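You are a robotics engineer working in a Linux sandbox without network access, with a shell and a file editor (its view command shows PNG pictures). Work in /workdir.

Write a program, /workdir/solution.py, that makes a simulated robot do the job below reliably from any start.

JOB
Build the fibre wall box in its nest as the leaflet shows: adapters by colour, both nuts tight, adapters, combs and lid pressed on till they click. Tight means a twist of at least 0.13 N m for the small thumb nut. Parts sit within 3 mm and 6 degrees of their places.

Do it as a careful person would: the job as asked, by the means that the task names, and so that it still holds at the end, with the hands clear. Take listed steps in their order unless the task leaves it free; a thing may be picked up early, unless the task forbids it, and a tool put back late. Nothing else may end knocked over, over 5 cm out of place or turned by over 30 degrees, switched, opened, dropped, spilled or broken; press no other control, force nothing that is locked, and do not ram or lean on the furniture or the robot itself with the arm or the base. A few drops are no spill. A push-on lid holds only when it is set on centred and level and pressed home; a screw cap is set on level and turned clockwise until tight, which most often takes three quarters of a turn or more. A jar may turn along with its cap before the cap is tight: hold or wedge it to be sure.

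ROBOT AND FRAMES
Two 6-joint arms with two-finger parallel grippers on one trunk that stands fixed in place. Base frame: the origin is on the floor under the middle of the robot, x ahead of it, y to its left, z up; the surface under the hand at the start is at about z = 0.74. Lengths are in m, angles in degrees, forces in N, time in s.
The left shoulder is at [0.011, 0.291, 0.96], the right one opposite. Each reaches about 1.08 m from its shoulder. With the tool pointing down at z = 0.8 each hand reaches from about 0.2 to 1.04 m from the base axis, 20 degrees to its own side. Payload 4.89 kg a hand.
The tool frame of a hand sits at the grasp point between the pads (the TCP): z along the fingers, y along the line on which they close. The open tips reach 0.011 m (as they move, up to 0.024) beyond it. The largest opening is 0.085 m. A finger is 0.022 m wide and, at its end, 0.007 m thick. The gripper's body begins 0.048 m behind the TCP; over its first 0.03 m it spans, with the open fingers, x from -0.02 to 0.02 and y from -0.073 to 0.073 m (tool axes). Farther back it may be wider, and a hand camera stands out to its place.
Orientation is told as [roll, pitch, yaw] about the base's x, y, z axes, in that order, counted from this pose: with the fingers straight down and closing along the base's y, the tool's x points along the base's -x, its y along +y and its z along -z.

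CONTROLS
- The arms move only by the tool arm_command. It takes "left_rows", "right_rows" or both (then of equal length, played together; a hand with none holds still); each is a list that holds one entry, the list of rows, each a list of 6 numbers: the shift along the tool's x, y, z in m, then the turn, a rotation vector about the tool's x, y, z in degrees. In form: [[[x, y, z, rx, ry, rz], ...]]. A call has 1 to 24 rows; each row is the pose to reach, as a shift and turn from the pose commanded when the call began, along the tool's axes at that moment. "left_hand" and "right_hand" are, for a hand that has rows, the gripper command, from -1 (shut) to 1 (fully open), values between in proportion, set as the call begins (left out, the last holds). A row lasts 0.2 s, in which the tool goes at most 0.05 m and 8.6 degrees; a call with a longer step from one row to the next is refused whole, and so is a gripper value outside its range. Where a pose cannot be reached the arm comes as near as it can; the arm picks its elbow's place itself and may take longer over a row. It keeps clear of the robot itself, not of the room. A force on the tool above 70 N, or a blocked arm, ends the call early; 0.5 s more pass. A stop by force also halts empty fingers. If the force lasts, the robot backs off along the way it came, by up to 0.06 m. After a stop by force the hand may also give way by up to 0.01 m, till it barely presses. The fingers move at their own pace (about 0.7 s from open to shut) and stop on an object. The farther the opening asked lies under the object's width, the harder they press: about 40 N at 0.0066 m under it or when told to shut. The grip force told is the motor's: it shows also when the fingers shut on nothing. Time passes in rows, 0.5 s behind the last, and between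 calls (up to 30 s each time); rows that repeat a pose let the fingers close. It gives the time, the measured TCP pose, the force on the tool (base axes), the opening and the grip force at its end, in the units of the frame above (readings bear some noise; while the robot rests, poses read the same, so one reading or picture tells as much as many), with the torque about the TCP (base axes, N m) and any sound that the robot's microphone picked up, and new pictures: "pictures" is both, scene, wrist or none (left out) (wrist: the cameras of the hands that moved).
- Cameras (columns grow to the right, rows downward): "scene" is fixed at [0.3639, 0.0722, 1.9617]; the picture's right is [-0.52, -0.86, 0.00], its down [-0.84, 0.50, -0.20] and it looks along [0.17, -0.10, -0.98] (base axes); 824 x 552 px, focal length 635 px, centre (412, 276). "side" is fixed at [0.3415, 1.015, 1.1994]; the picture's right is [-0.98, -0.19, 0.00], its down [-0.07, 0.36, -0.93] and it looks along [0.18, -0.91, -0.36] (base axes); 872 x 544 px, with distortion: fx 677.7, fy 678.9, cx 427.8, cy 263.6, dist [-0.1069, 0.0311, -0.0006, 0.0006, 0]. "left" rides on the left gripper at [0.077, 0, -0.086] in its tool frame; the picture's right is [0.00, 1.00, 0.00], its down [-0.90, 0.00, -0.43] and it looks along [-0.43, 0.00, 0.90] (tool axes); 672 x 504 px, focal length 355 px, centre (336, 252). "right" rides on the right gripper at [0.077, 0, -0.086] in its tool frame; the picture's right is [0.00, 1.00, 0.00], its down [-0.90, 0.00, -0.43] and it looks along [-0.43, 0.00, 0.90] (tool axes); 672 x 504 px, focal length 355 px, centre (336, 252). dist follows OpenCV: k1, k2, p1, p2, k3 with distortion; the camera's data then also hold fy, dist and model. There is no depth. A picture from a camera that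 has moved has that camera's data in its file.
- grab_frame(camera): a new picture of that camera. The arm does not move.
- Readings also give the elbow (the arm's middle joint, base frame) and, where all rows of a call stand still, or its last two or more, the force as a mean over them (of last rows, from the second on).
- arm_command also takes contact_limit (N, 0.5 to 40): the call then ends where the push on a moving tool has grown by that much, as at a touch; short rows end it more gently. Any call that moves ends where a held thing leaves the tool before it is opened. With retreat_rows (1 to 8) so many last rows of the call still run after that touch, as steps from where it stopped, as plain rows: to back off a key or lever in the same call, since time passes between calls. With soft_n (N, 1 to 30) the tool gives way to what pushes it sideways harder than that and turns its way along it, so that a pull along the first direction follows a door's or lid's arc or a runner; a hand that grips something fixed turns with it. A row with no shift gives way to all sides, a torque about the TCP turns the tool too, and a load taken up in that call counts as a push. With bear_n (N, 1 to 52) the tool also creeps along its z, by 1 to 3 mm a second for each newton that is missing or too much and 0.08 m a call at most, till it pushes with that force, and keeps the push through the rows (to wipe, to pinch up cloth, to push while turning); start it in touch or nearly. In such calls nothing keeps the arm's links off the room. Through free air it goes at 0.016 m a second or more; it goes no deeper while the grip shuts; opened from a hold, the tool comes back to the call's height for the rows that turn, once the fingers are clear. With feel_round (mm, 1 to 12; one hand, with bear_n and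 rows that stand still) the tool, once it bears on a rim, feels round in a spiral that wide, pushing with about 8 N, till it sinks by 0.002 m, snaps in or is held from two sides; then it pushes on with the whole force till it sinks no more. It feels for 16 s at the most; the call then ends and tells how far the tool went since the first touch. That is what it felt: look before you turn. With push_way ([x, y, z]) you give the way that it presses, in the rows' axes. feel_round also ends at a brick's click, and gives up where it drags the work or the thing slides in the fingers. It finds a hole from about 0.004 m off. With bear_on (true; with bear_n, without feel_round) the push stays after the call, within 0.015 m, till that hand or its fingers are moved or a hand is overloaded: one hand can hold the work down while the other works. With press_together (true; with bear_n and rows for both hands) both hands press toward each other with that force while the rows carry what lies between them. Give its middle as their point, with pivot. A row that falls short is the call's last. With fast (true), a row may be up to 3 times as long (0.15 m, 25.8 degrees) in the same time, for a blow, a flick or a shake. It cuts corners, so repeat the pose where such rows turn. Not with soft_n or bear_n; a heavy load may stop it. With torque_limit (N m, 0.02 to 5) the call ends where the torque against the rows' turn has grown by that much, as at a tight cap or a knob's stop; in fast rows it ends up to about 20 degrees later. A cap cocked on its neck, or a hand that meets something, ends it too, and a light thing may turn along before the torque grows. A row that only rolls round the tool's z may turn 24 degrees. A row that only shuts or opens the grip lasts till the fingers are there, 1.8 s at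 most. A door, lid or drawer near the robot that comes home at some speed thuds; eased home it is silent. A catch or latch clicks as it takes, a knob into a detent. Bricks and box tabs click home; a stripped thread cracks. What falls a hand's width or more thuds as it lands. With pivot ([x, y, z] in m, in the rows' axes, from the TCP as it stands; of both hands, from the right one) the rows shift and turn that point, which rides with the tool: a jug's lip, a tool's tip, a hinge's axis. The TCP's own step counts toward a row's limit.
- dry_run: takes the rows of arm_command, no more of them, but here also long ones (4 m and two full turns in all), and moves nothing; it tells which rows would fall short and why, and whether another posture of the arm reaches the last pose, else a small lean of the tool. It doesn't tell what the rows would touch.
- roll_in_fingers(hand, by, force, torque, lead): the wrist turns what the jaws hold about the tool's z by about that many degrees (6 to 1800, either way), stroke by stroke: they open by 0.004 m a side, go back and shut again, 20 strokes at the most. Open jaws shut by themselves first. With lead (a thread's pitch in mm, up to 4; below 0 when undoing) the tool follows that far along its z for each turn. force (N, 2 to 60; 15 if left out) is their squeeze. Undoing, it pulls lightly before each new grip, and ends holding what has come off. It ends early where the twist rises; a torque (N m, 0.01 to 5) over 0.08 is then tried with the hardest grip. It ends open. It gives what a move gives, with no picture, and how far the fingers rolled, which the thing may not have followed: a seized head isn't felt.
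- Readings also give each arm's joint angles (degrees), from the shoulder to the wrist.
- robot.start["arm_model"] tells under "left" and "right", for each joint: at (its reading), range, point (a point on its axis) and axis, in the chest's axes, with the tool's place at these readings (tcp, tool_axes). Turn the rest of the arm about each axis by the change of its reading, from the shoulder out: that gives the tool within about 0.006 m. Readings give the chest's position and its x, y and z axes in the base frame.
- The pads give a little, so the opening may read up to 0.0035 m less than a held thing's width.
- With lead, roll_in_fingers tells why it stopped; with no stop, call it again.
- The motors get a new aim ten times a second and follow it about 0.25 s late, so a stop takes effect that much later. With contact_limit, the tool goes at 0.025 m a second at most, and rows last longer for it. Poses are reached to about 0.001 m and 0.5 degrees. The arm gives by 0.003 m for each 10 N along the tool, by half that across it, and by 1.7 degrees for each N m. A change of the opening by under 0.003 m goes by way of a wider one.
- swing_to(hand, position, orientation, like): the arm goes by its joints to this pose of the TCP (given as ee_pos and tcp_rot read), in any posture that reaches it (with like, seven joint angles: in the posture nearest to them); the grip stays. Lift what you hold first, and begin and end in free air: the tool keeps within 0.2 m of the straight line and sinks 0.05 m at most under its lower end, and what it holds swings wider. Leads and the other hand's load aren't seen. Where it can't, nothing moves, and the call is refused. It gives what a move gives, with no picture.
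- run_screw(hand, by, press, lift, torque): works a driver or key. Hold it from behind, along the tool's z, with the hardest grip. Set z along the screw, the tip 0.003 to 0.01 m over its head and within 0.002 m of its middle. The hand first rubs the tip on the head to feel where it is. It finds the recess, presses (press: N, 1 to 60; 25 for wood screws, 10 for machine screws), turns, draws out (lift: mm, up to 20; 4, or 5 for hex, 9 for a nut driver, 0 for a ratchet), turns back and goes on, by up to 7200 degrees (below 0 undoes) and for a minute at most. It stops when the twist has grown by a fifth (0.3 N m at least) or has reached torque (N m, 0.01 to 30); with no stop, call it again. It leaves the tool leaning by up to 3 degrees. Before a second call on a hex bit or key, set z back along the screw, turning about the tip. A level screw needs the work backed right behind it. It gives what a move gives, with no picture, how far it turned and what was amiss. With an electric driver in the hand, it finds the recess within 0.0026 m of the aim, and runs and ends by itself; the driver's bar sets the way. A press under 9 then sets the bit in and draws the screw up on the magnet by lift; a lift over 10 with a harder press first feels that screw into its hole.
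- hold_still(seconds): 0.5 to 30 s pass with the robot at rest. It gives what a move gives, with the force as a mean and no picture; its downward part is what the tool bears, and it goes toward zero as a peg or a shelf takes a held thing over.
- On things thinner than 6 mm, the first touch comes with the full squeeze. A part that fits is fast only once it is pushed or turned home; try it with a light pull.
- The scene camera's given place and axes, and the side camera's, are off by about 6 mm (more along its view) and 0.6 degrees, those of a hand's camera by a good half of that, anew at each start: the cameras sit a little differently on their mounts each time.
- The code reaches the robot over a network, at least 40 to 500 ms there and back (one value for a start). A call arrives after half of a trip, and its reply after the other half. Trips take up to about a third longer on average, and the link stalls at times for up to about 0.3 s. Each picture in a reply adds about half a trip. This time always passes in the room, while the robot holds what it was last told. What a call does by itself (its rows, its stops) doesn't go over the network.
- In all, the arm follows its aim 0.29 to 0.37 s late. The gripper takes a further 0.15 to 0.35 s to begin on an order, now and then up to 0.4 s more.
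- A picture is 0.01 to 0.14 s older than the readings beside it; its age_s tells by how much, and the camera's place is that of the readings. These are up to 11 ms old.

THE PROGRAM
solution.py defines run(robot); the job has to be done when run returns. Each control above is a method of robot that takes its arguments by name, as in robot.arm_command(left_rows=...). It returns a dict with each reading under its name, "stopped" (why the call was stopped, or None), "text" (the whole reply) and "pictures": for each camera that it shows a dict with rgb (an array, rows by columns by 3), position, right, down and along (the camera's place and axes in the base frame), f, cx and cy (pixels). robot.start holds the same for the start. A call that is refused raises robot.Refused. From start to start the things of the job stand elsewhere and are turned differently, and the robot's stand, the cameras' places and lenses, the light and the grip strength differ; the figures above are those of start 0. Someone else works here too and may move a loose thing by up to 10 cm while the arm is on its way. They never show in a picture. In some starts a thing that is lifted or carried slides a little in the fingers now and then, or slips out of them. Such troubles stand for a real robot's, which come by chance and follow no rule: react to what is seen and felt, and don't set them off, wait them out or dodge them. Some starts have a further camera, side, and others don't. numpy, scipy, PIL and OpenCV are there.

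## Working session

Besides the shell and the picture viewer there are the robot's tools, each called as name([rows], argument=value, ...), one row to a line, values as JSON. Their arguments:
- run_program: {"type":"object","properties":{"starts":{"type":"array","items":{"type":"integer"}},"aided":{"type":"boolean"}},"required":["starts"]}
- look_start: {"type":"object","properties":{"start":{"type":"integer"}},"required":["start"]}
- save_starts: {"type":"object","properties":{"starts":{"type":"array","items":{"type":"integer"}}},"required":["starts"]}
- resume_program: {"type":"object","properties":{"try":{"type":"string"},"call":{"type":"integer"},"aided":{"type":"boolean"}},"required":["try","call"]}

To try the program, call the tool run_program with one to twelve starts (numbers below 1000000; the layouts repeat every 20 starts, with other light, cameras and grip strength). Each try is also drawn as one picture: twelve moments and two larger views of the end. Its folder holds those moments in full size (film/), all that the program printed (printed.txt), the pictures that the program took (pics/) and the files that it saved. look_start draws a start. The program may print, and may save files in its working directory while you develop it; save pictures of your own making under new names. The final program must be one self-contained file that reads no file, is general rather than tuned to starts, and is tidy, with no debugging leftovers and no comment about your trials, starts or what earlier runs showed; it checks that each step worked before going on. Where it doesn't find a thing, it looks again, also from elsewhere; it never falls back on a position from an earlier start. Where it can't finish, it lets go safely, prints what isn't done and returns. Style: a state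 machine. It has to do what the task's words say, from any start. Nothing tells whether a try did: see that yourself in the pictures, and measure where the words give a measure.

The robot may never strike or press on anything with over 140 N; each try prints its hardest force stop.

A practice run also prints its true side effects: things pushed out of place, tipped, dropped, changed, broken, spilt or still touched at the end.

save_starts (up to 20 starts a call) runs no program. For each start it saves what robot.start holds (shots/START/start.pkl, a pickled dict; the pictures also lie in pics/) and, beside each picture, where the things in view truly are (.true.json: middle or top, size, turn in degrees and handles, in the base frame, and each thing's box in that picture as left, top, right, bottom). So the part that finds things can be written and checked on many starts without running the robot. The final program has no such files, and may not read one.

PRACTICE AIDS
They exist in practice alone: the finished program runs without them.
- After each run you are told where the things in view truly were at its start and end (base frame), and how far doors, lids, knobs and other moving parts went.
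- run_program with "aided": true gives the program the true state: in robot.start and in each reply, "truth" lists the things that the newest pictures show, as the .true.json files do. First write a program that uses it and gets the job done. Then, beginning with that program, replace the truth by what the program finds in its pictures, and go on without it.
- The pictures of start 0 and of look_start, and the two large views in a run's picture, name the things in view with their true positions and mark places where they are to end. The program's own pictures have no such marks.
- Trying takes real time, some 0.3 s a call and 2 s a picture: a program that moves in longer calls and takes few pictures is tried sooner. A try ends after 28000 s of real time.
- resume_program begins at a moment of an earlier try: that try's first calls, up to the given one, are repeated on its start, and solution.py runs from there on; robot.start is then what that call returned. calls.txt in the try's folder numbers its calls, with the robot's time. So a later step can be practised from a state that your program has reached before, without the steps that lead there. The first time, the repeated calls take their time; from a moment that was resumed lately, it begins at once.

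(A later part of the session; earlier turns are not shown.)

```bash
cd /workdir; ls; wc -l src/*.py; cat mk.sh
```

```text
an.py
ba0.py
boxP.pkl
boxP2.pkl
colstat.py
crops.py
dev.py
dev.txt
ev.sh
ex
fit2.py
fit3.py
fitmodel.py
lib.py
mk.sh
ortho.py
pics
reach.py
runs
sh.py
shots
show.sh
solution.py
src
start0
sub.py
t1.py
t10.py
t11.py
t12.py
t13.py
t14.py
t15.py
t16.py
t17.py
t18.py
t19.py
t2.py
t20.py
t21.py
t22.py
t23.py
t24.py
t25.py
t26.py
t27.py
t28.py
t29.py
t3.py
t4.py
t5.py
t6.py
t7.py
t8.py
t9.py
tri.py
v
  313 src/a_geom.py
  158 src/b_model.py
  184 src/c2_find.py
  154 src/c3_stray.py
  134 src/c_vision.py
  187 src/d_arm.py
  313 src/e_plan.py
  403 src/f_job.py
   66 src/z_dev.py
 1912 total
#!/bin/bash
# usage: mk.sh [dev files]   (appended after the program)
cd /workdir && cat src/a_geom.py src/b_model.py src/c_vision.py src/c2_find.py src/d_arm.py src/e_plan.py src/c3_stray.py src/f_job.py "$@" > solution.py && python3 -c "import solution"
```

```bash
cd /workdir; cat src/f_job.py
```

```text
# ---------------------------------------------------------------- the job

SURVEY_STATIONS = ((780, -18), (690, 0), (470, 0))
SURVEY_LANES = (280, 170, 350)
NUT_FREE, NUT_HELD_LIGHTLY = 23.0, 13.5
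NUT_TURNS = 4.5
NUT_TWISTS = (0.18, 0.17, 0.16, 0.15, 0.14)
SIDE_STEPS = ((0, 0), (0.7, 0.5), (-0.7, -0.5), (0.7, -0.7), (-0.7, 0.7), (1.5, 0), (-1.5, 0), (0, 1.5), (0, -1.5))
ATTEMPTS_PER_STEP = 45


class State(Enum):
    SURVEY = auto()
    APPROACH = auto()
    SEARCH = auto()
    GRASP = auto()
    CARRY = auto()
    SET_ASIDE = auto()
    INSERT = auto()
    PRESS = auto()
    SCREW = auto()
    RELEASE = auto()
    CHECK = auto()
    RECOVER = auto()
    LEAVE = auto()
    DONE = auto()


class Job:
    """The state machine. Each state is a method of its name that returns the next state."""

    def __init__(self, robot):
        self.robot = robot
        self.arms = [Arm(robot, "left"), Arm(robot, "right")]
        self.scene = self.grasp_plan = self.grasp_view = self.held = self.seat = self.failed_state = None
        self.surveys = self.searches = self.attempts = 0
        self.failed_grasps = []

    @property
    def arm(self):
        return self.arms[0]

    @property
    def to_do(self):
        return STEPS[len(self.scene.fitted) if self.scene else 0:]

    @property
    def step(self):
        return self.to_do[0]

    def work(self):
        state = State.SURVEY
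        while state is not State.DONE:
            self.attempts += state in (State.APPROACH, State.RECOVER)
            try:
                if self.attempts > ATTEMPTS_PER_STEP and state is not State.LEAVE:
                    raise Impasse("too many attempts at one step")
                state = getattr(self, state.name.lower())()
            except (Setback, self.robot.Refused) as why:
                print(f"Setback in {state.name}: {why}")
                self.failed_state, state = state, State.DONE if state is State.LEAVE else State.RECOVER
            except Impasse as why:
                print(f"Can't go on: {why}")
                state = State.DONE if state is State.LEAVE else State.LEAVE
        print("Not done: " + ", ".join(s.name for s in self.to_do) if self.to_do else "The box is built.")

    # ---- moving and looking

    def route(self, goal):
        """The way for the working hand, with what it holds, over everything in the scene, or None."""
        width = round(self.arm.opening)
        if not self.held:
            return plan_route(self.scene, self.arm, goal, hand_points(WIDE_OPEN, width), 50)
        points = np.vstack([hand_points(width, width), self.held(body_points(self.step.kind))])
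        return plan_route(self.scene, self.arm, goal, points, 14)

    def travel(self, goal, opening=None):
        rows = self.route(goal)
        if rows is None:
            raise Setback("no free way for the arm")
        self.arm.follow(rows, opening)

    def take_over(self, arm):
        """Makes this arm the working one and puts the other to rest."""
        if arm is not self.arm:
            self.travel(self.arm.rest, WIDE_OPEN)
            self.arms.reverse()

    def note(self, arm, view):
        self.scene.update(Chart(view, arm.bench_tone, arm.box.p[2]))

    def sweep(self):
        """Pictures of the whole bench from both hands, each time from other places."""
        lane = SURVEY_LANES[self.surveys % len(SURVEY_LANES)]
        self.surveys += 1
        views = {}
        for arm in self.arms:
            views[arm] = []
            for x, pitch in SURVEY_STATIONS:
                arm.move(tool_pose((x, lane * arm.side, arm.rest.p[2]), 0, (0, pitch)), WIDE_OPEN)
                views[arm].append(arm.look())
            arm.move(arm.rest)
        return views

    def look_along(self, start, end):
        """Pictures of the ground between two points, from both sides."""
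        views = []
        for share, side in ((0.75, 1), (0.75, -1), (0.25, -1), (0.25, 1)):
            spot = np.r_[(start + share * (end - start))[:2], self.scene.box.p[2]]
            pose = plan_vantage(self.scene, self.arm, spot, side * (45 + 60 * share) + 10 * self.searches)
            if pose and self.route(pose):
                self.travel(pose, WIDE_OPEN)
                views.append(self.arm.look())
        return views

    def measure_box(self, arm, nest):
        """Calibrates the arm's camera on the box. Returns whether the model fits the pictures."""
        views = []
        for place, yaw, lean in (((-10, 0, 150), 0, (0, 0)), ((-30, 0, 110), 0, (0, -25)),
                                 ((-20, -30, 85), -90, (0, 0)), ((-20, 30, 85), 90, (0, 0)),
                                 ((-20, 0, 110), 90 * arm.side, (-22 * arm.side, 0))):
            arm.move(tool_pose(nest(place), yaw + nest.yaw, lean))
            views.append(arm.look())
        arm.rise(60)
        arm.move(arm.rest)
        arm.mount_error[:] = 0
        arm.box, support = calibrate(views, nest)
        return support > 0.6

    def pinpoint(self, part, view):
        """Fits a loose part's pose to a close picture. Returns whether it is really there."""
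        kind, others = part.kind, self.scene.things(self.arm.box, without=part)
        turns = (0, -12, 12, -25, 25) if kind.size[0] < 40 and not kind.round else (0,)
        pose, support = max((fit_edges([view], kind.shape, part.pose.nudged((0, 0, 0, 0, 0, yaw)),
                                       kind.free_axes, (9, 6, 4, 3, 2, 1.5), others) for yaw in turns),
                            key=itemgetter(1))
        if support > 0.45:
            part.pose = pose
        return support > 0.45

    def in_fingers(self, view):
        """The pose of the part that the fingers have just shut on, in the tool frame."""
        plan, kind, tool = self.grasp_plan, self.step.kind, view.tool
        if not plan.direct:
            return plan.grip.held
        place = tool @ plan.grip.held
        length = np.r_[tool.r[:2, 0], 0] / np.linalg.norm(tool.r[:2, 0])
        place.p += length * ((plan.part.pose.p - place.p) @ length)
        place.p[2] = plan.part.pose.p[2]
        axes = np.r_[length, 0, 0, 0][None]
        if kind.knob:
            place.r, axes = plan.part.pose.r, FLAT_AXES
        fitted, support = max((fit_edges([view], kind.shape, place.shifted(*shift * length), axes, (3, 2, 1.5),
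                                         self.scene.things(self.arm.box)) for shift in (0, -1.5, 1.5)),
                              key=lambda fit: fit[1] - 0.05 * np.linalg.norm(fit[0].p - place.p))
        return tool.inv() @ (fitted if support > 0.5 else place)

    def is_seated(self, views):
        kind, seat = self.step.kind, self.arm.box @ self.step.seat
        found, support = fit_edges(views, kind.shape, seat, kind.free_axes, (6, 4, 3, 2, 1.5),
                                   self.scene.things(self.arm.box))
        return support > 0.45 and np.linalg.norm(found.p - seat.p) < 2.5 and found.angle_to(seat) < 5

    def holds_part(self):
        grip = self.grasp_plan.grip
        return grip.width - 4 < self.arm.opening < grip.span + 2

    def let_go(self):
        """Opens and lifts the hand, and notes where the part was left."""
        if self.held:
            self.scene.lose(self.step.kind, self.arm.tool @ self.held)
        self.arm.grip(self.arm.opening + 9)
        self.held = None
        self.arm.rise(self.step.kind.viewing_height)

    def put_down(self):
        """Lowers the held part until it rests on something, and lets go."""
        arm = self.arm
        bottom = (arm.aim @ self.held)(body_points(self.step.kind))[:, 2].min()
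        arm.lower(arm.aim.shifted(dz=arm.box.p[2] - 6 - bottom), 5, pace=3)
        self.let_go()

    # ---- states

    def survey(self):
        """Finds the nest, calibrates both hand cameras on it and lists the loose parts."""
        if self.surveys == len(SURVEY_LANES):
            raise Impasse("the box in its nest is not to be found")
        views = self.sweep()
        nest = find_nest(sum(views.values(), []))
        if nest is None or not all(self.measure_box(arm, nest) for arm in self.arms):
            return State.SURVEY
        charts = []
        for arm in self.arms:
            arm.bench_tone = bench_tone(views[arm])
            charts += [Chart(view, arm.bench_tone, arm.box.p[2]) for view in views[arm]]
        self.scene = Scene(self.arm.box, Bench(charts, self.arm.box))
        for chart in charts:
            self.scene.update(chart)
        return State.APPROACH

    def missing(self):
        kinds = [step.kind for step in self.to_do]
        return [kind for kind in kinds if len(self.scene.parts(kind)) < kinds.count(kind)]

    def choose(self, parts):
        """The best grasp of one of these parts. A part that is astray is fetched first."""
        plans = [plan_grasp(self.scene, self.arms, self.step, part, Relief(self.scene, 1, part),
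                            self.failed_grasps) for part in parts]
        if not any(plans):
            self.scene.forget(parts[0])
            raise Setback(f"no way to take hold of the {self.step.kind.name} where it seems to lie")
        return min(filter(None, plans), key=lambda plan: (not plan.part.astray, plan.cost))

    def approach(self):
        """Brings a hand over the next part and measures where it lies now."""
        kind = self.step.kind
        if self.missing() and self.searches < (2 if self.scene.parts(kind) else 7):
            return State.SEARCH
        if not self.scene.parts(kind):
            raise Impasse(f"no {kind.name} is to be found")
        plan = self.choose(self.scene.parts(kind))
        self.take_over(plan.arm)
        self.travel(plan.tool.shifted(dz=kind.viewing_height), WIDE_OPEN)
        view = self.arm.look()
        self.note(self.arm, view)
        near = [p for p in self.scene.parts(kind) if np.linalg.norm(p.pose.p - plan.part.pose.p) < 12]
        if not near:
            raise Setback(f"the {kind.name} is not where it was")
        if not self.pinpoint(near[0], view):
            self.scene.forget(near[0])
            raise Setback(f"what looked like the {kind.name} does not fit its shape")
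        self.grasp_plan, self.searches = self.choose(near[:1]), 0
        return State.GRASP

    def search(self):
        """Looks for a missing part: in turn closely where it went missing, and over the whole bench."""
        self.searches += 1
        if self.searches % 2:
            kind = self.missing()[0]
            trail = self.scene.next_trail(kind)
            self.take_over(max(self.arms, key=lambda arm: arm.side * np.mean(trail, 0)[1] + 100 * (arm is self.arm)))
            views = {self.arm: self.look_along(*trail)}
            part = views[self.arm] and Hunt(views[self.arm], self.arm.bench_tone, kind,
                                            self.scene).find(trail, least_merit=0.36 - 0.015 * self.searches)
            if part:
                self.scene.loose.append(part)
        else:
            self.travel(self.arm.rest, WIDE_OPEN)
            views = self.sweep()
        for arm in views:
            for view in views[arm]:
                self.note(arm, view)
        return State.APPROACH

    def grasp(self):
        """Closes on the part and notes how it sits in the fingers."""
        plan = self.grasp_plan
        self.take_over(plan.arm)
        arm, above = self.arm, plan.tool.shifted(dz=50)
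        if arm.aim.angle_to(above) > 10 or np.hypot(*(arm.aim.p - above.p)[:2]) > 12:
            self.travel(above)
        self.scene.forget(plan.part)
        self.failed_grasps.append(plan.tool)
        arm.move(above, plan.grip.opening)
        arm.descend(plan.tool)
        self.grasp_view = arm.look(opening=0)
        if not self.holds_part():
            raise Setback(f"the fingers closed to {arm.opening:.0f} mm, not on the {plan.part.kind.name}")
        self.failed_grasps.pop()
        self.held = self.in_fingers(self.grasp_view)
        return State.CARRY if plan.direct else State.SET_ASIDE

    def carry(self):
        """Takes the part over its seat and makes sure that it has not slid."""
        self.seat = seat_pose(self.scene, self.arm, self.step, self.held)
        if self.seat is None:
            return State.SET_ASIDE
        self.travel(self.seat.shifted(dz=self.step.entry + 10))
        view = self.arm.look()
        if not self.holds_part():
            raise Setback("the part is no longer in the fingers")
        if has_slid(self.grasp_view, view, self.step.kind.shape, self.held):
            raise Setback("the part has slid in the fingers")
        return State.INSERT

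    def set_aside(self):
        """Lays the held part on free bench, to take it anew. After a mishap it must be found again."""
        plan, kind = self.grasp_plan, self.step.kind
        places = spare_places(self.scene, self.arms, self.step, plan.grip)
        place = next((place for place in places if self.route(place.shifted(dz=25))), self.grasp_view.tool)
        self.travel(place.shifted(dz=25))
        pose = place @ self.held
        self.put_down()
        if not (plan.direct or plan.part.astray):
            self.scene.loose.append(Part(kind, Pose.flat(*pose.p[:2], self.arm.box.p[2], pose.yaw), np.inf))
        return State.APPROACH

    def insert(self):
        """Lowers the part into its guides, trying a little to each side if it stands on them."""
        arm, step = self.arm, self.step
        arm.clicked = False
        for dx, dy in SIDE_STEPS:
            arm.move(self.seat.shifted(dx, dy, step.entry + 4))
            arm.lower(self.seat.shifted(dx, dy, -2), 10, pace=2)
            if arm.clicked:
                return State.RELEASE
            if not self.holds_part():
                raise Setback("the part is no longer in the fingers")
            gap = arm.tool.p[2] - self.seat.p[2]
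            if step.kind is NUT and gap < step.standoff / 3:
                self.held = NUT.turned_over(self.held)
                raise Setback("the nut slides down its stud, so it seems to be upside down")
            if gap < step.standoff + 1.6:
                return State.SCREW if step.kind is NUT else State.RELEASE
            arm.move(arm.aim.shifted(dz=self.seat.p[2] + step.entry + 4 - arm.aim.p[2]), stride=10)
        raise Setback(f"{step.name} does not go into its seat")

    def screw(self):
        """Runs the nut down in long strokes with a light grip, then tightens it to a set twist."""
        arm = self.arm
        self.held = None
        stud, height = (arm.box @ self.step.seat).p[:2], arm.tool.p[2]
        turns = 0.0
        for _ in range(11):
            arm.grip(NUT_FREE)
            arm.roll(stud, height, 135)
            arm.grip(NUT_HELD_LIGHTLY)
            stopped = arm.roll(stud, max(height - 0.75 * THREAD_PITCH, self.seat.p[2]), -135, torque_limit=0.06)
            stroke = (135 - arm.roll_angle) / 360
            turns, height = turns + stroke, max(height - stroke * THREAD_PITCH, self.seat.p[2])
            if stopped and turns > NUT_TURNS:
                break
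        for twist in NUT_TWISTS if turns > NUT_TURNS else ():
            arm.grip(NUT_FREE)
            arm.roll(stud, height, 0)
            if arm.tighten(twist):
                print(f"{self.step.name}: tightened to {twist} N m after {turns:.1f} turns")
                return State.RELEASE
        self.let_go()
        raise Impasse(f"{self.step.name} does not come down tight")

    def release(self):
        self.let_go()
        return State.PRESS if self.step.click_force and not self.arm.clicked else State.CHECK

    def press(self):
        """Pushes on the part's top with the finger tips, a little harder each time, until it clicks."""
        arm, step = self.arm, self.step
        opening = self.grasp_plan.grip.width - 15
        top = Pose((arm.box @ step.seat)((0, 0, step.kind.size[2] + tip_reach(opening))), self.seat.r)
        arm.move(top.shifted(dz=12), opening)
        arm.lower(top.shifted(dz=-2), 6)
        for _ in range(12):
            if arm.clicked or arm.force[2] > step.click_force:
                break
            arm.send([arm.aim.shifted(dz=-dz) for dz in (1.5, 3, 3, 3)])
        arm.send([top.shifted(dz=12)] * 2)
        arm.move(self.seat.shifted(dz=step.kind.viewing_height), stride=20)
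        if not arm.clicked:
            self.scene.lose(step.kind, step.kind.turned_over(arm.box @ step.seat))
            raise Setback(f"{step.name} does not click and may be upside down")
        return State.CHECK

    def check(self):
        """Looks whether the part sits in its place, and if in doubt again from the sides."""
        step, seat = self.step, self.seat.p
        if not (self.is_seated([self.arm.look(WIDE_OPEN)]) or self.is_seated(self.look_along(seat, seat))):
            raise (Impasse if step.standoff else Setback)(f"{step.name} does not sit in its place")
        self.scene.fitted.append(step)
        self.attempts, self.failed_grasps = 0, []
        return State.APPROACH if self.to_do else State.LEAVE

    def recover(self):
        """Gets the hand free and empty after a setback."""
        arm = self.arm
        if self.scene is None:
            return State.SURVEY
        if self.held and self.holds_part():
            if self.failed_state is not State.SET_ASIDE:
                return State.SET_ASIDE
            self.put_down()
            return State.APPROACH
        if self.held:
            self.scene.lose(self.step.kind, arm.tool @ self.held, since=self.grasp_view.tool)
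        self.held = None
        arm.grip(arm.opening + 9)
        arm.rise(30)
        return State.APPROACH

    def leave(self):
        """Puts down what is held and takes the hands clear."""
        if self.held:
            self.put_down()
        if self.scene:
            self.travel(self.arm.rest, WIDE_OPEN)
        return State.DONE


def run(robot):
    Job(robot).work()
```

```bash
cd /workdir; cat src/a_geom.py src/b_model.py
```

```text
from dataclasses import dataclass
from enum import Enum, auto
from functools import cache
from heapq import merge
from itertools import product
from operator import itemgetter

import cv2
import numpy as np
from scipy import ndimage
from scipy.spatial.transform import Rotation


# ---------------------------------------------------------------- geometry

def turn(degrees):
    """Rotation matrix of a rotation vector given in degrees."""
    return Rotation.from_rotvec(np.asarray(degrees, float), degrees=True).as_matrix()


def wrap(angle, period=360.0):
    return (angle + period / 2) % period - period / 2


def grown(mask, radius):
    disc = cv2.getStructuringElement(cv2.MORPH_ELLIPSE, (2 * radius + 1,) * 2)
    return cv2.dilate(mask.astype(np.uint8), disc) > 0


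class Pose:
    """A rigid placement: position in mm and a rotation matrix."""

    def __init__(self, p=(0, 0, 0), r=None):
        self.p = np.array(p, float)
        self.r = np.eye(3) if r is None else np.array(r, float)

    @staticmethod
    def flat(x, y, z, yaw=0.0):
        return Pose((x, y, z), turn((0, 0, yaw)))

    def __matmul__(self, other):
        return Pose(self.p + self.r @ other.p, self.r @ other.r)

    def __call__(self, points):
        return np.asarray(points, float) @ self.r.T + self.p

    def inv(self):
        return Pose(-self.r.T @ self.p, self.r.T)

    def shifted(self, dx=0.0, dy=0.0, dz=0.0):
        return Pose(self.p + (dx, dy, dz), self.r)

    def nudged(self, step):
        """Shifted by step[:3] and turned about its own origin by step[3:], in parent axes."""
        return Pose(self.p + step[:3], turn(step[3:]) @ self.r)

    def angle_to(self, other):
        return float(np.degrees(Rotation.from_matrix(self.r.T @ other.r).magnitude()))

    @property
    def yaw(self):
        """Heading of the y axis, counted from the parent's y axis."""
        return float(np.degrees(np.arctan2(-self.r[0, 1], self.r[1, 1])))

    @property
    def tilt(self):
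        return float(np.degrees(np.arccos(min(1.0, abs(self.r[2, 2])))))


def block(x, y, size_x, size_y, z0, z1):
    return (x - size_x / 2, y - size_y / 2, z0, x + size_x / 2, y + size_y / 2, z1)


def frame(x, y, size_x, size_y, wall, z0, z1):
    """Four walls with the given outer size."""
    return ([block(x + s * (size_x - wall) / 2, y, wall, size_y, z0, z1) for s in (-1, 1)]
            + [block(x, y + s * (size_y - wall) / 2, size_x, wall, z0, z1) for s in (-1, 1)])


class Shape:
    """A solid of axis-parallel blocks and upright cylinders (x, y, radius, z0, z1).

    Rings (x, y, radius, z) and lines (start, end) are further edges on its surface.
    """

    def __init__(self, blocks=(), cylinders=(), rings=(), lines=(), spacing=1.5):
        self.blocks = np.array(blocks, float).reshape(-1, 6)
        self.cylinders = np.array(cylinders, float).reshape(-1, 5)
        self.spacing = spacing
        points, tangents = [np.zeros((0, 3))], [np.zeros((0, 3))]

        def add_line(start, end):
            length = np.linalg.norm(end - start)
            count = int(length / max(spacing, np.sqrt(length * spacing / 25)))
            if count:
                share = (np.arange(count) + 0.75) / (count + 0.5)
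                points.append(start + share[:, None] * (end - start))
                tangents.append(np.tile((end - start) / length, (count, 1)))

        def add_ring(x, y, radius, z):
            a = np.linspace(0, 2 * np.pi, max(16, int(2 * np.pi * radius / spacing)), endpoint=False)
            points.append(np.stack([x + radius * np.cos(a), y + radius * np.sin(a), 0 * a + z], 1))
            tangents.append(np.stack([-np.sin(a), np.cos(a), 0 * a], 1))

        for b in self.blocks:
            for axis in range(3):
                for pick in ((0, 0), (0, 3), (3, 0), (3, 3)):
                    start = b[:3].copy()
                    for other, side in zip(((axis + 1) % 3, (axis + 2) % 3), pick):
                        start[other] = b[other + side]
                    end = start.copy()
                    end[axis] = b[axis + 3]
                    add_line(start, end)
        for x, y, radius, z0, z1 in self.cylinders:
            add_ring(x, y, radius, z0)
            add_ring(x, y, radius, z1)
        p, t = np.vstack(points), np.vstack(tangents)
        u = np.cross(t, np.where(abs(t[:, 2:]) > 0.5, [1.0, 0, 0], [0, 0, 1.0]))
        v = np.cross(t, u)
        filled = sum(self.contains(p + 0.1 * (a * u + b * v)).astype(int)
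                     for a in (-1, 1) for b in (-1, 1))
        points, tangents = [p[filled == 1]], [t[filled == 1]]
        for ring in rings:
            add_ring(*ring)
        for start, end in lines:
            add_line(np.array(start, float), np.array(end, float))
        self.points, self.tangents = np.vstack(points), np.vstack(tangents)
        self.hulls = self.convex_pieces()
        corners = np.vstack(self.hulls)
        self.low, self.high = corners.min(0), corners.max(0)

    def convex_pieces(self):
        """Corner points of each convex piece."""
        pieces = [np.array([[b[i], b[j], b[k]] for i in (0, 3) for j in (1, 4) for k in (2, 5)])
                  for b in self.blocks]
        a = np.linspace(0, 2 * np.pi, 24, endpoint=False)
        for x, y, radius, z0, z1 in self.cylinders:
            pieces.append(np.vstack([np.stack([x + radius * np.cos(a), y + radius * np.sin(a),
                                               0 * a + z], 1) for z in (z0, z1)]))
        return pieces

    def contains(self, p):
        q, c = p[:, None], self.cylinders
        in_block = ((q > self.blocks[:, :3]) & (q < self.blocks[:, 3:])).all(2).any(1)
        in_cylinder = ((np.hypot(q[..., 0] - c[:, 0], q[..., 1] - c[:, 1]) < c[:, 2])
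                       & (q[..., 2] > c[:, 3]) & (q[..., 2] < c[:, 4])).any(1)
        return in_block | in_cylinder

    def hides(self, p, eye, grow=-0.05):
        """Which of the points p lie behind this solid, seen from eye."""
        d = p - eye
        d[abs(d) < 1e-9] = 1e-9
        t0, t1 = [(corners - eye).T[..., None] / d.T[:, None]
                  for corners in (self.blocks[:, :3] - grow, self.blocks[:, 3:] + grow)]
        enter, leave = np.minimum(t0, t1).max(0), np.maximum(t0, t1).min(0)
        hidden = ((enter < leave) & (enter < 1) & (leave > 0)).any(0)
        for x, y, radius, z0, z1 in self.cylinders:
            e = eye[:2] - (x, y)
            a, b = (d[:, :2] ** 2).sum(1), d[:, :2] @ e
            root = np.sqrt(np.maximum(b * b - a * (e @ e - (radius + grow) ** 2), 0))
            t0, t1 = (z0 - grow - eye[2]) / d[:, 2], (z1 + grow - eye[2]) / d[:, 2]
            enter = np.maximum((-b - root) / a, np.minimum(t0, t1))
            leave = np.minimum((-b + root) / a, np.maximum(t0, t1))
            hidden |= (enter < leave) & (enter < 1) & (leave > 0)
        return hidden

    def edges(self, eye):
        """Points and directions of the edges that can be seen from eye."""
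        points, tangents = [self.points], [self.tangents]
        for x, y, radius, z0, z1 in self.cylinders:
            z = np.arange(z0 + 1, z1 - 0.9, self.spacing)
            away = eye[:2] - (x, y)
            spread = np.arccos(min(1.0, radius / max(np.hypot(*away), 1e-6)))
            for a in np.arctan2(away[1], away[0]) + np.array([-spread, spread]):
                points.append(np.stack([0 * z + x + radius * np.cos(a),
                                        0 * z + y + radius * np.sin(a), z], 1))
                tangents.append(np.tile([0.0, 0, 1], (len(z), 1)))
        p, t = np.vstack(points), np.vstack(tangents)
        seen = ~self.hides(p, eye)
        return p[seen], t[seen]


# ---------------------------------------------------------------- the hand and its pictures

DOWN = np.diag([-1.0, 1.0, -1.0])
OPENINGS = (0.0, 9.0, 17.0, 29.4, 42.3, 55.2, 68.6, 85.2)
GRIP_COMMANDS = (-1.0, -0.8, -0.6, -0.3, 0.0, 0.3, 0.6, 1.0)
TIP_REACH = (24.0, 24.2, 24.2, 23.6, 22.0, 19.9, 16.7, 10.8)
WIDE_OPEN = OPENINGS[-1]
FINGER_WIDTH = 22.0


def tip_reach(opening):
    """How far the finger tips stand beyond the TCP at this opening."""
    return float(np.interp(opening, OPENINGS, TIP_REACH))


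def hand_shape(opening):
    """What of the gripper stands in its own camera's view, in the tool frame."""
    tip, half = tip_reach(opening), opening / 2
    blocks = [block(0, 0, 36, 76, -80, -49)]
    for s in (-1, 1):
        blocks += [block(0, s * (half + 3.75), 22, 7.5, tip - 38, tip),
                   block(0, s * (half + 7), 15, 12, tip - 42, tip - 12),
                   block(0, s * (half + 6), 22, 17, tip - 55, tip - 38)]
        for share in np.linspace(0, 1, 5):
            blocks += [block(0, s * np.interp(share, (0, 1), (half + 17, 44 + 0.4 * half)), 25, 14,
                             -70, np.interp(share, (0, 1), (tip - 39, -38))),
                       block(0, s * np.interp(share, (0, 1), (half + 6, 13)), 36, 13,
                             -70, np.interp(share, (0, 1), (tip - 48, -55)))]
    return Shape(blocks, spacing=1000)


class View:
    """A picture with its camera. A hand's picture also knows the tool and its mount error."""

    def __init__(self, picture, mount_error=None, opening=0.0, tool=None):
        self.rgb = np.ascontiguousarray(picture["rgb"])
        self.image = cv2.GaussianBlur(self.rgb.astype(np.float32), (0, 0), 0.6)
        axes = np.stack([picture["right"], picture["down"], picture["along"]], 1)
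        self.told = Pose(np.asarray(picture["position"]) * 1000, Rotation.from_matrix(axes).as_matrix())
        self.focal = np.array([picture["f"], picture.get("fy", picture["f"])], float)
        self.centre = np.array([picture["cx"], picture["cy"]], float) - 0.5
        self.dist = np.array(picture["dist"], float) if "dist" in picture else None
        self.mount_error = mount_error
        self.opening = opening
        self.hand = None if mount_error is None else hand_shape(opening)
        self.tool = tool

    @property
    def camera(self):
        return self.told if self.mount_error is None else self.told @ Pose().nudged(self.mount_error)

    def project(self, points):
        c = self.camera.inv()(points)
        xy = c[..., :2] / np.maximum(c[..., 2:], 1.0)
        if self.dist is not None:
            r2 = np.minimum((xy ** 2).sum(-1, keepdims=True), 1.5)
            xy = xy * (1 + self.dist[0] * r2 + self.dist[1] * r2 ** 2)
        return xy * self.focal + self.centre

    def on_plane(self, pixels, z):
        """The points at height z that these pixels show."""
        xy = seen = (np.asarray(pixels, float) - self.centre) / self.focal
        if self.dist is not None:
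            for _ in range(5):
                r2 = (xy ** 2).sum(-1, keepdims=True)
                xy = seen / (1 + self.dist[0] * r2 + self.dist[1] * r2 ** 2)
        camera = self.camera
        ray = np.concatenate([xy, np.ones_like(xy[..., :1])], -1) @ camera.r.T
        return camera.p + ray * ((z - camera.p[2]) / np.minimum(ray[..., 2:], -1e-3))

    def shows(self, points, margin=4):
        """Which points are inside the picture and not behind the hand."""
        uv = self.project(points)
        size = np.array(self.rgb.shape[1::-1])
        inside = ((uv > margin) & (uv < size - 1 - margin)).all(1)
        if self.hand is not None:
            to_tool = self.tool.inv()
            inside &= ~self.hand.hides(to_tool(points), to_tool(self.camera.p), grow=0.9)
        return inside

    def cover(self, shape, pose):
        """Mask of the pixels that the shape covers."""
        mask = np.zeros(self.rgb.shape[:2], np.uint8)
        for hull in shape.hulls:
            corners = np.clip(self.project(pose(hull)), -20000, 20000)
            cv2.fillConvexPoly(mask, cv2.convexHull(np.int32(np.round(corners * 8))), 1, shift=3)
        return mask > 0

    def clear(self):
        """Mask of the pixels that the hand leaves free."""
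        return ~grown(self.cover(self.hand, self.tool), 4)

    def colours(self, pixels):
        uv = np.asarray(pixels, np.float32)
        flat = uv.reshape(len(uv), -1, 2)
        found = cv2.remap(self.image, flat[..., 0], flat[..., 1], cv2.INTER_LINEAR,
                          borderMode=cv2.BORDER_REPLICATE)
        return found.reshape(uv.shape[:-1] + (3,))

    def outline(self, shape, pose, others=()):
        """The shape's edges in sight: points in its own frame, pixels and pixel normals."""
        eye = self.camera.p
        p, t = shape.edges(pose.inv()(eye))
        world = pose(p)
        keep = self.shows(world)
        for other, place in others:
            back = place.inv()
            keep &= ~other.hides(back(world), back(eye), grow=0.3)
        uv = self.project(world)
        along = self.project(pose(p + t)) - uv
        length = np.linalg.norm(along, axis=1)
        keep &= length > 0.35 * self.focal[0] / np.linalg.norm(world - eye, axis=1)
        along = along[keep] / length[keep, None]
        return p[keep], uv[keep], along[:, ::-1] * (1, -1)

    def find_edges(self, uv, normals, reach):
        """Offset to the nearest strong edge along each normal, and that edge's contrast."""
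        steps = np.arange(-reach - 1, reach + 1.01, 0.5)
        across = normals[:, ::-1] * (1, -1)
        pixels = uv[:, None] + steps[:, None] * normals[:, None]
        profile = sum(self.colours(pixels + s * across[:, None]) for s in (-1, 0, 1)) / 3
        slope = np.linalg.norm(profile[:, 2:] - profile[:, :-2], axis=2)
        before, here, after = slope[:, :-2], slope[:, 1:-1], slope[:, 2:]
        at = steps[2:-2]
        merit = np.where((here >= before) & (here > after), np.sqrt(here), 0)
        merit = merit * np.exp(-0.8 * (at / reach) ** 2)
        rows, best = np.arange(len(uv)), merit.argmax(1)
        a, b, c = before[rows, best], here[rows, best], after[rows, best]
        offset = at[best] + 0.25 * np.clip((a - c) / np.minimum(a - 2 * b + c, -1e-6), -1, 1)
        level = profile[rows, best + 2].mean(1)
        return offset, np.where(merit[rows, best] > 0, b / (level + 40), 0)


# ---------------------------------------------------------------- the box and its parts

NOMINAL_BENCH_Z = 740.0
THREAD_PITCH = 0.8
CORNERS = [(sx, sy) for sx in (-1, 1) for sy in (-1, 1)]
NEST_MARKS = np.array([(85.9 * sx, 110.9 * sy, 14.0) for sx, sy in CORNERS])


def box_shape():
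    """The nest with the empty box: origin on the bench, slots towards -x, studs towards +y."""
    blocks = [block(0, 0, 205.7, 255.7, 0, 5.6), block(0, 0, 169.9, 219.8, 5.6, 10),
              block(83.45, 0, 3, 210, 10, 23.3), block(-50, -48, 15.8, 96, 10, 15.8)]
    blocks += [block(0, s * 108.4, 160, 3, 10, 23.3) for s in (-1, 1)]
    blocks += [block(-83.45, (a + b) / 2, 3, b - a, 10, 23.3)
               for a, b in ((-105, 34), (50, 68), (84, 105))]
    for sx, sy in CORNERS:
        blocks += [block(sx * 91.1, sy * 108.05, 11.5, 27.5, 5.6, 15.6),
                   block(sx * 83.1, sy * 116.05, 27.5, 11.5, 5.6, 15.6)]
    cylinders = []
    for y in (-72, 72):
        cylinders += [(36, y, 5, 10, 24.7), (36, y, 3, 10, 45)]
    for y in (30, 88):
        cylinders += [(-50, y, 5.9, 10, 16), (-50, y, 2.5, 10, 33.6)]
    return Shape(blocks, cylinders)


BOX = box_shape()
NEST_CORNERS = Shape(BOX.blocks[-8:])
BOX_FITTINGS = Shape([block(sx * 77, sy * 101.5, 10, 10, 10, 33) for sx, sy in CORNERS]
                     + [block(-50, -24 * i, 11, 10, 16, 25) for i in range(5)]
                     + frame(36, 0, 24.6, 84.6, 1.5, 10, 13.3),
                     [(36, y, 3, 45, 50) for y in (-72, 72)])


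@dataclass(frozen=True, eq=False)
class Kind:
    """A sort of part. Its origin is under its middle, and it is gripped along its own y axis.

    A sided part has a top that looks unlike its bottom.
    """
    name: str
    shape: Shape
    paint: str
    tip_height: float
    round: bool = False
    knob: float = 0.0
    flange: bool = False
    sided: bool = False

    @property
    def size(self):
        return self.shape.high - self.shape.low

    @property
    def middle(self):
        return (self.shape.high + self.shape.low) / 2

    @property
    def viewing_height(self):
        """From how far above its grip the hand's camera has it well in view."""
        return max(50.0, 0.5 * self.size.max())

    @property
    def free_axes(self):
        """The shifts and turns in which it can be seen to move on a level surface."""
        return np.eye(6)[[0, 1] if self.round else [0, 1, 5]]

    @property
    def tipping_angles(self):
        """By how much it may have tipped over after a fall."""
        return [0] if self.size[0] > 100 else [0, 90] + [180] * self.sided

    def turned_over(self, pose):
        return pose @ Pose((0, 0, self.size[2]), turn((180, 0, 0)))

    def likeliest(self, pose, top):
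        """Of the poses that look alike, the one whose top faces most that way; if round, with y level."""
        if not self.sided and pose.r[:, 2] @ top < 0:
            pose = self.turned_over(pose)
        spin = np.degrees(np.arctan2(pose.r[2, 1], pose.r[2, 0])) if self.round else 0
        return pose @ Pose.flat(0, 0, 0, spin)

    def may_cover(self, area, cut_off):
        """Whether a patch of this area can hold such a part. Small parts must be in full view."""
        own = self.size[0] * self.size[1]
        return (0.35 * own < area < 6 * own and not cut_off) if own < 1000 else 0.55 * own < area < 4 * own


ADAPTER_WIDTH = 12.4
ADAPTER_SHAPE = Shape([block(0, 0, ADAPTER_WIDTH, 27.4, 0, 9.3), block(0, 0, 21.9, 2.9, 0, 9.3)], spacing=0.8)
GROMMET = Kind("grommet", Shape([block(0, s * 4.4, 22, 4.15, 0, 14) for s in (-1, 1)]
                                + [block(0, 0, 15, 10, 0, 14)], spacing=0.8), "grey", 3.0)
BLUE_ADAPTER = Kind("blue adapter", ADAPTER_SHAPE, "blue", 1.5, flange=True)
GREEN_ADAPTER = Kind("green adapter", ADAPTER_SHAPE, "green", 1.5, flange=True)
BAR = Kind("clamp bar", Shape([block(0, 0, 73.8, 15.6, 0, 7.9)],
                              rings=[(s * 29, 0, 3.3, 7.9) for s in (-1, 1)]), "grey", 1.5)
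NUT = Kind("thumb nut", Shape(cylinders=[(0, 0, 8.7, 2.7, 11), (0, 0, 7, 0, 12)],
                              rings=[(0, 0, 3.2, z) for z in (0, 12)], spacing=0.8),
           "yellow", 3.5, round=True, sided=True)
LABEL = [(25.2 * sx, 6.65 * sy, 13) for sx, sy in ((1, 1), (1, -1), (-1, -1), (-1, 1))]
SPLITTER = Kind("splitter", Shape([block(0, 0, 79.6, 19.7, 0, 13)], lines=zip(LABEL, np.roll(LABEL, 1, 0))),
                "grey", 5.0, sided=True)
SPOOL = Kind("spool", Shape(cylinders=[(0, 0, 21.95, 0, 1.8), (0, 0, 21.95, 12, 13.7),
                                       (0, 0, 18, 0, 13.7)], rings=[(0, 0, 5.4, 13.7)]),
             "yellow", 1.2, round=True)
CASSETTE = Kind("cassette", Shape([block(0, 0, 170.2, 56, 0, 2.6)] + frame(0, 0, 170.2, 56, 1.9, 0, 8.7),
                                  rings=[(s * 72, 0, 3.5, 2.6) for s in (-1, 1)]), "grey", 1.5, sided=True)
COMB = Kind("comb", Shape([block(0, 0, 29.8, 23.7, 0, 6.8)]
                          + [block(4.66 * i, 0, 1.85, 23.7, 0, 10.8) for i in range(-3, 4)],
                          spacing=1.2), "orange", 3.5, sided=True)
COVER = Kind("cassette cover", Shape([block(0, 0, 170.2, 55.8, 0, 8.6)],
                                     rings=[(s * 72, 0, 3.5, 8.6) for s in (-1, 1)]), "grey", 1.5)
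LID = Kind("lid", Shape([block(0, 0, 169.7, 220, 0, 30.1)], [(0, 0, 13.9, 30, 47)]), "grey", 32.0,
           knob=27.8, sided=True)
KINDS = (GROMMET, BLUE_ADAPTER, GREEN_ADAPTER, BAR, NUT, SPLITTER, SPOOL, CASSETTE, COMB, COVER, LID)


@dataclass(eq=False)
class Part:
    """A loose part. One that is astray does not lie upright on the bench."""
    kind: Kind
    pose: Pose
    seen_from: float = 0.0
    astray: bool = False

    def covers(self, other):
        """Whether the other part's middle lies on this one's ground."""
        return bool((abs(self.pose.inv()(other.pose.p)[:2]) < self.kind.size[:2] / 2 + 2).all())


@dataclass(frozen=True)
class Step:
    """One part of the leaflet and its seat in the box.

    Its guides begin at entry above the seat, and from standoff on it must be pressed or screwed.
    """
    name: str
    kind: Kind
    seat: Pose
    entry: float
    standoff: float = 0.0
    click_force: float = 0.0


STEPS = (
    [Step(f"grommet {i + 1}", GROMMET, Pose.flat(-83.5, y, 10, 90), 14) for i, y in enumerate((42, 76))]
    + [Step(f"{kind.name} {i % 2 + 1}", kind, Pose.flat(-50, -12 - 24 * i, 16, 90), 10, 1.5, 24)
       for i, kind in enumerate((BLUE_ADAPTER, BLUE_ADAPTER, GREEN_ADAPTER, GREEN_ADAPTER))]
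    + [Step("clamp bar", BAR, Pose.flat(-50, 59, 16, 90), 19)]
    + [Step(f"thumb nut {i + 1}", NUT, Pose.flat(-50, y, 24, 0), 11, 5) for i, y in enumerate((30, 88))]
    + [Step("splitter", SPLITTER, Pose.flat(36, 0, 10.2, 90), 7)]
    + [Step(f"spool {i + 1}", SPOOL, Pose.flat(36, y, 10, 90), 40) for i, y in enumerate((72, -72))]
    + [Step("cassette", CASSETTE, Pose.flat(36, 0, 25.2, 90), 25)]
    + [Step(f"comb {i + 1}", COMB, Pose.flat(36, y, 28.2, 0), 6, 1.0, 24) for i, y in enumerate((28, -28))]
    + [Step("cassette cover", COVER, Pose.flat(36, 0, 34.1, 90), 16),
       Step("lid", LID, Pose.flat(0, 0, 23.8, 0), 28, 2.0, 50)])
```

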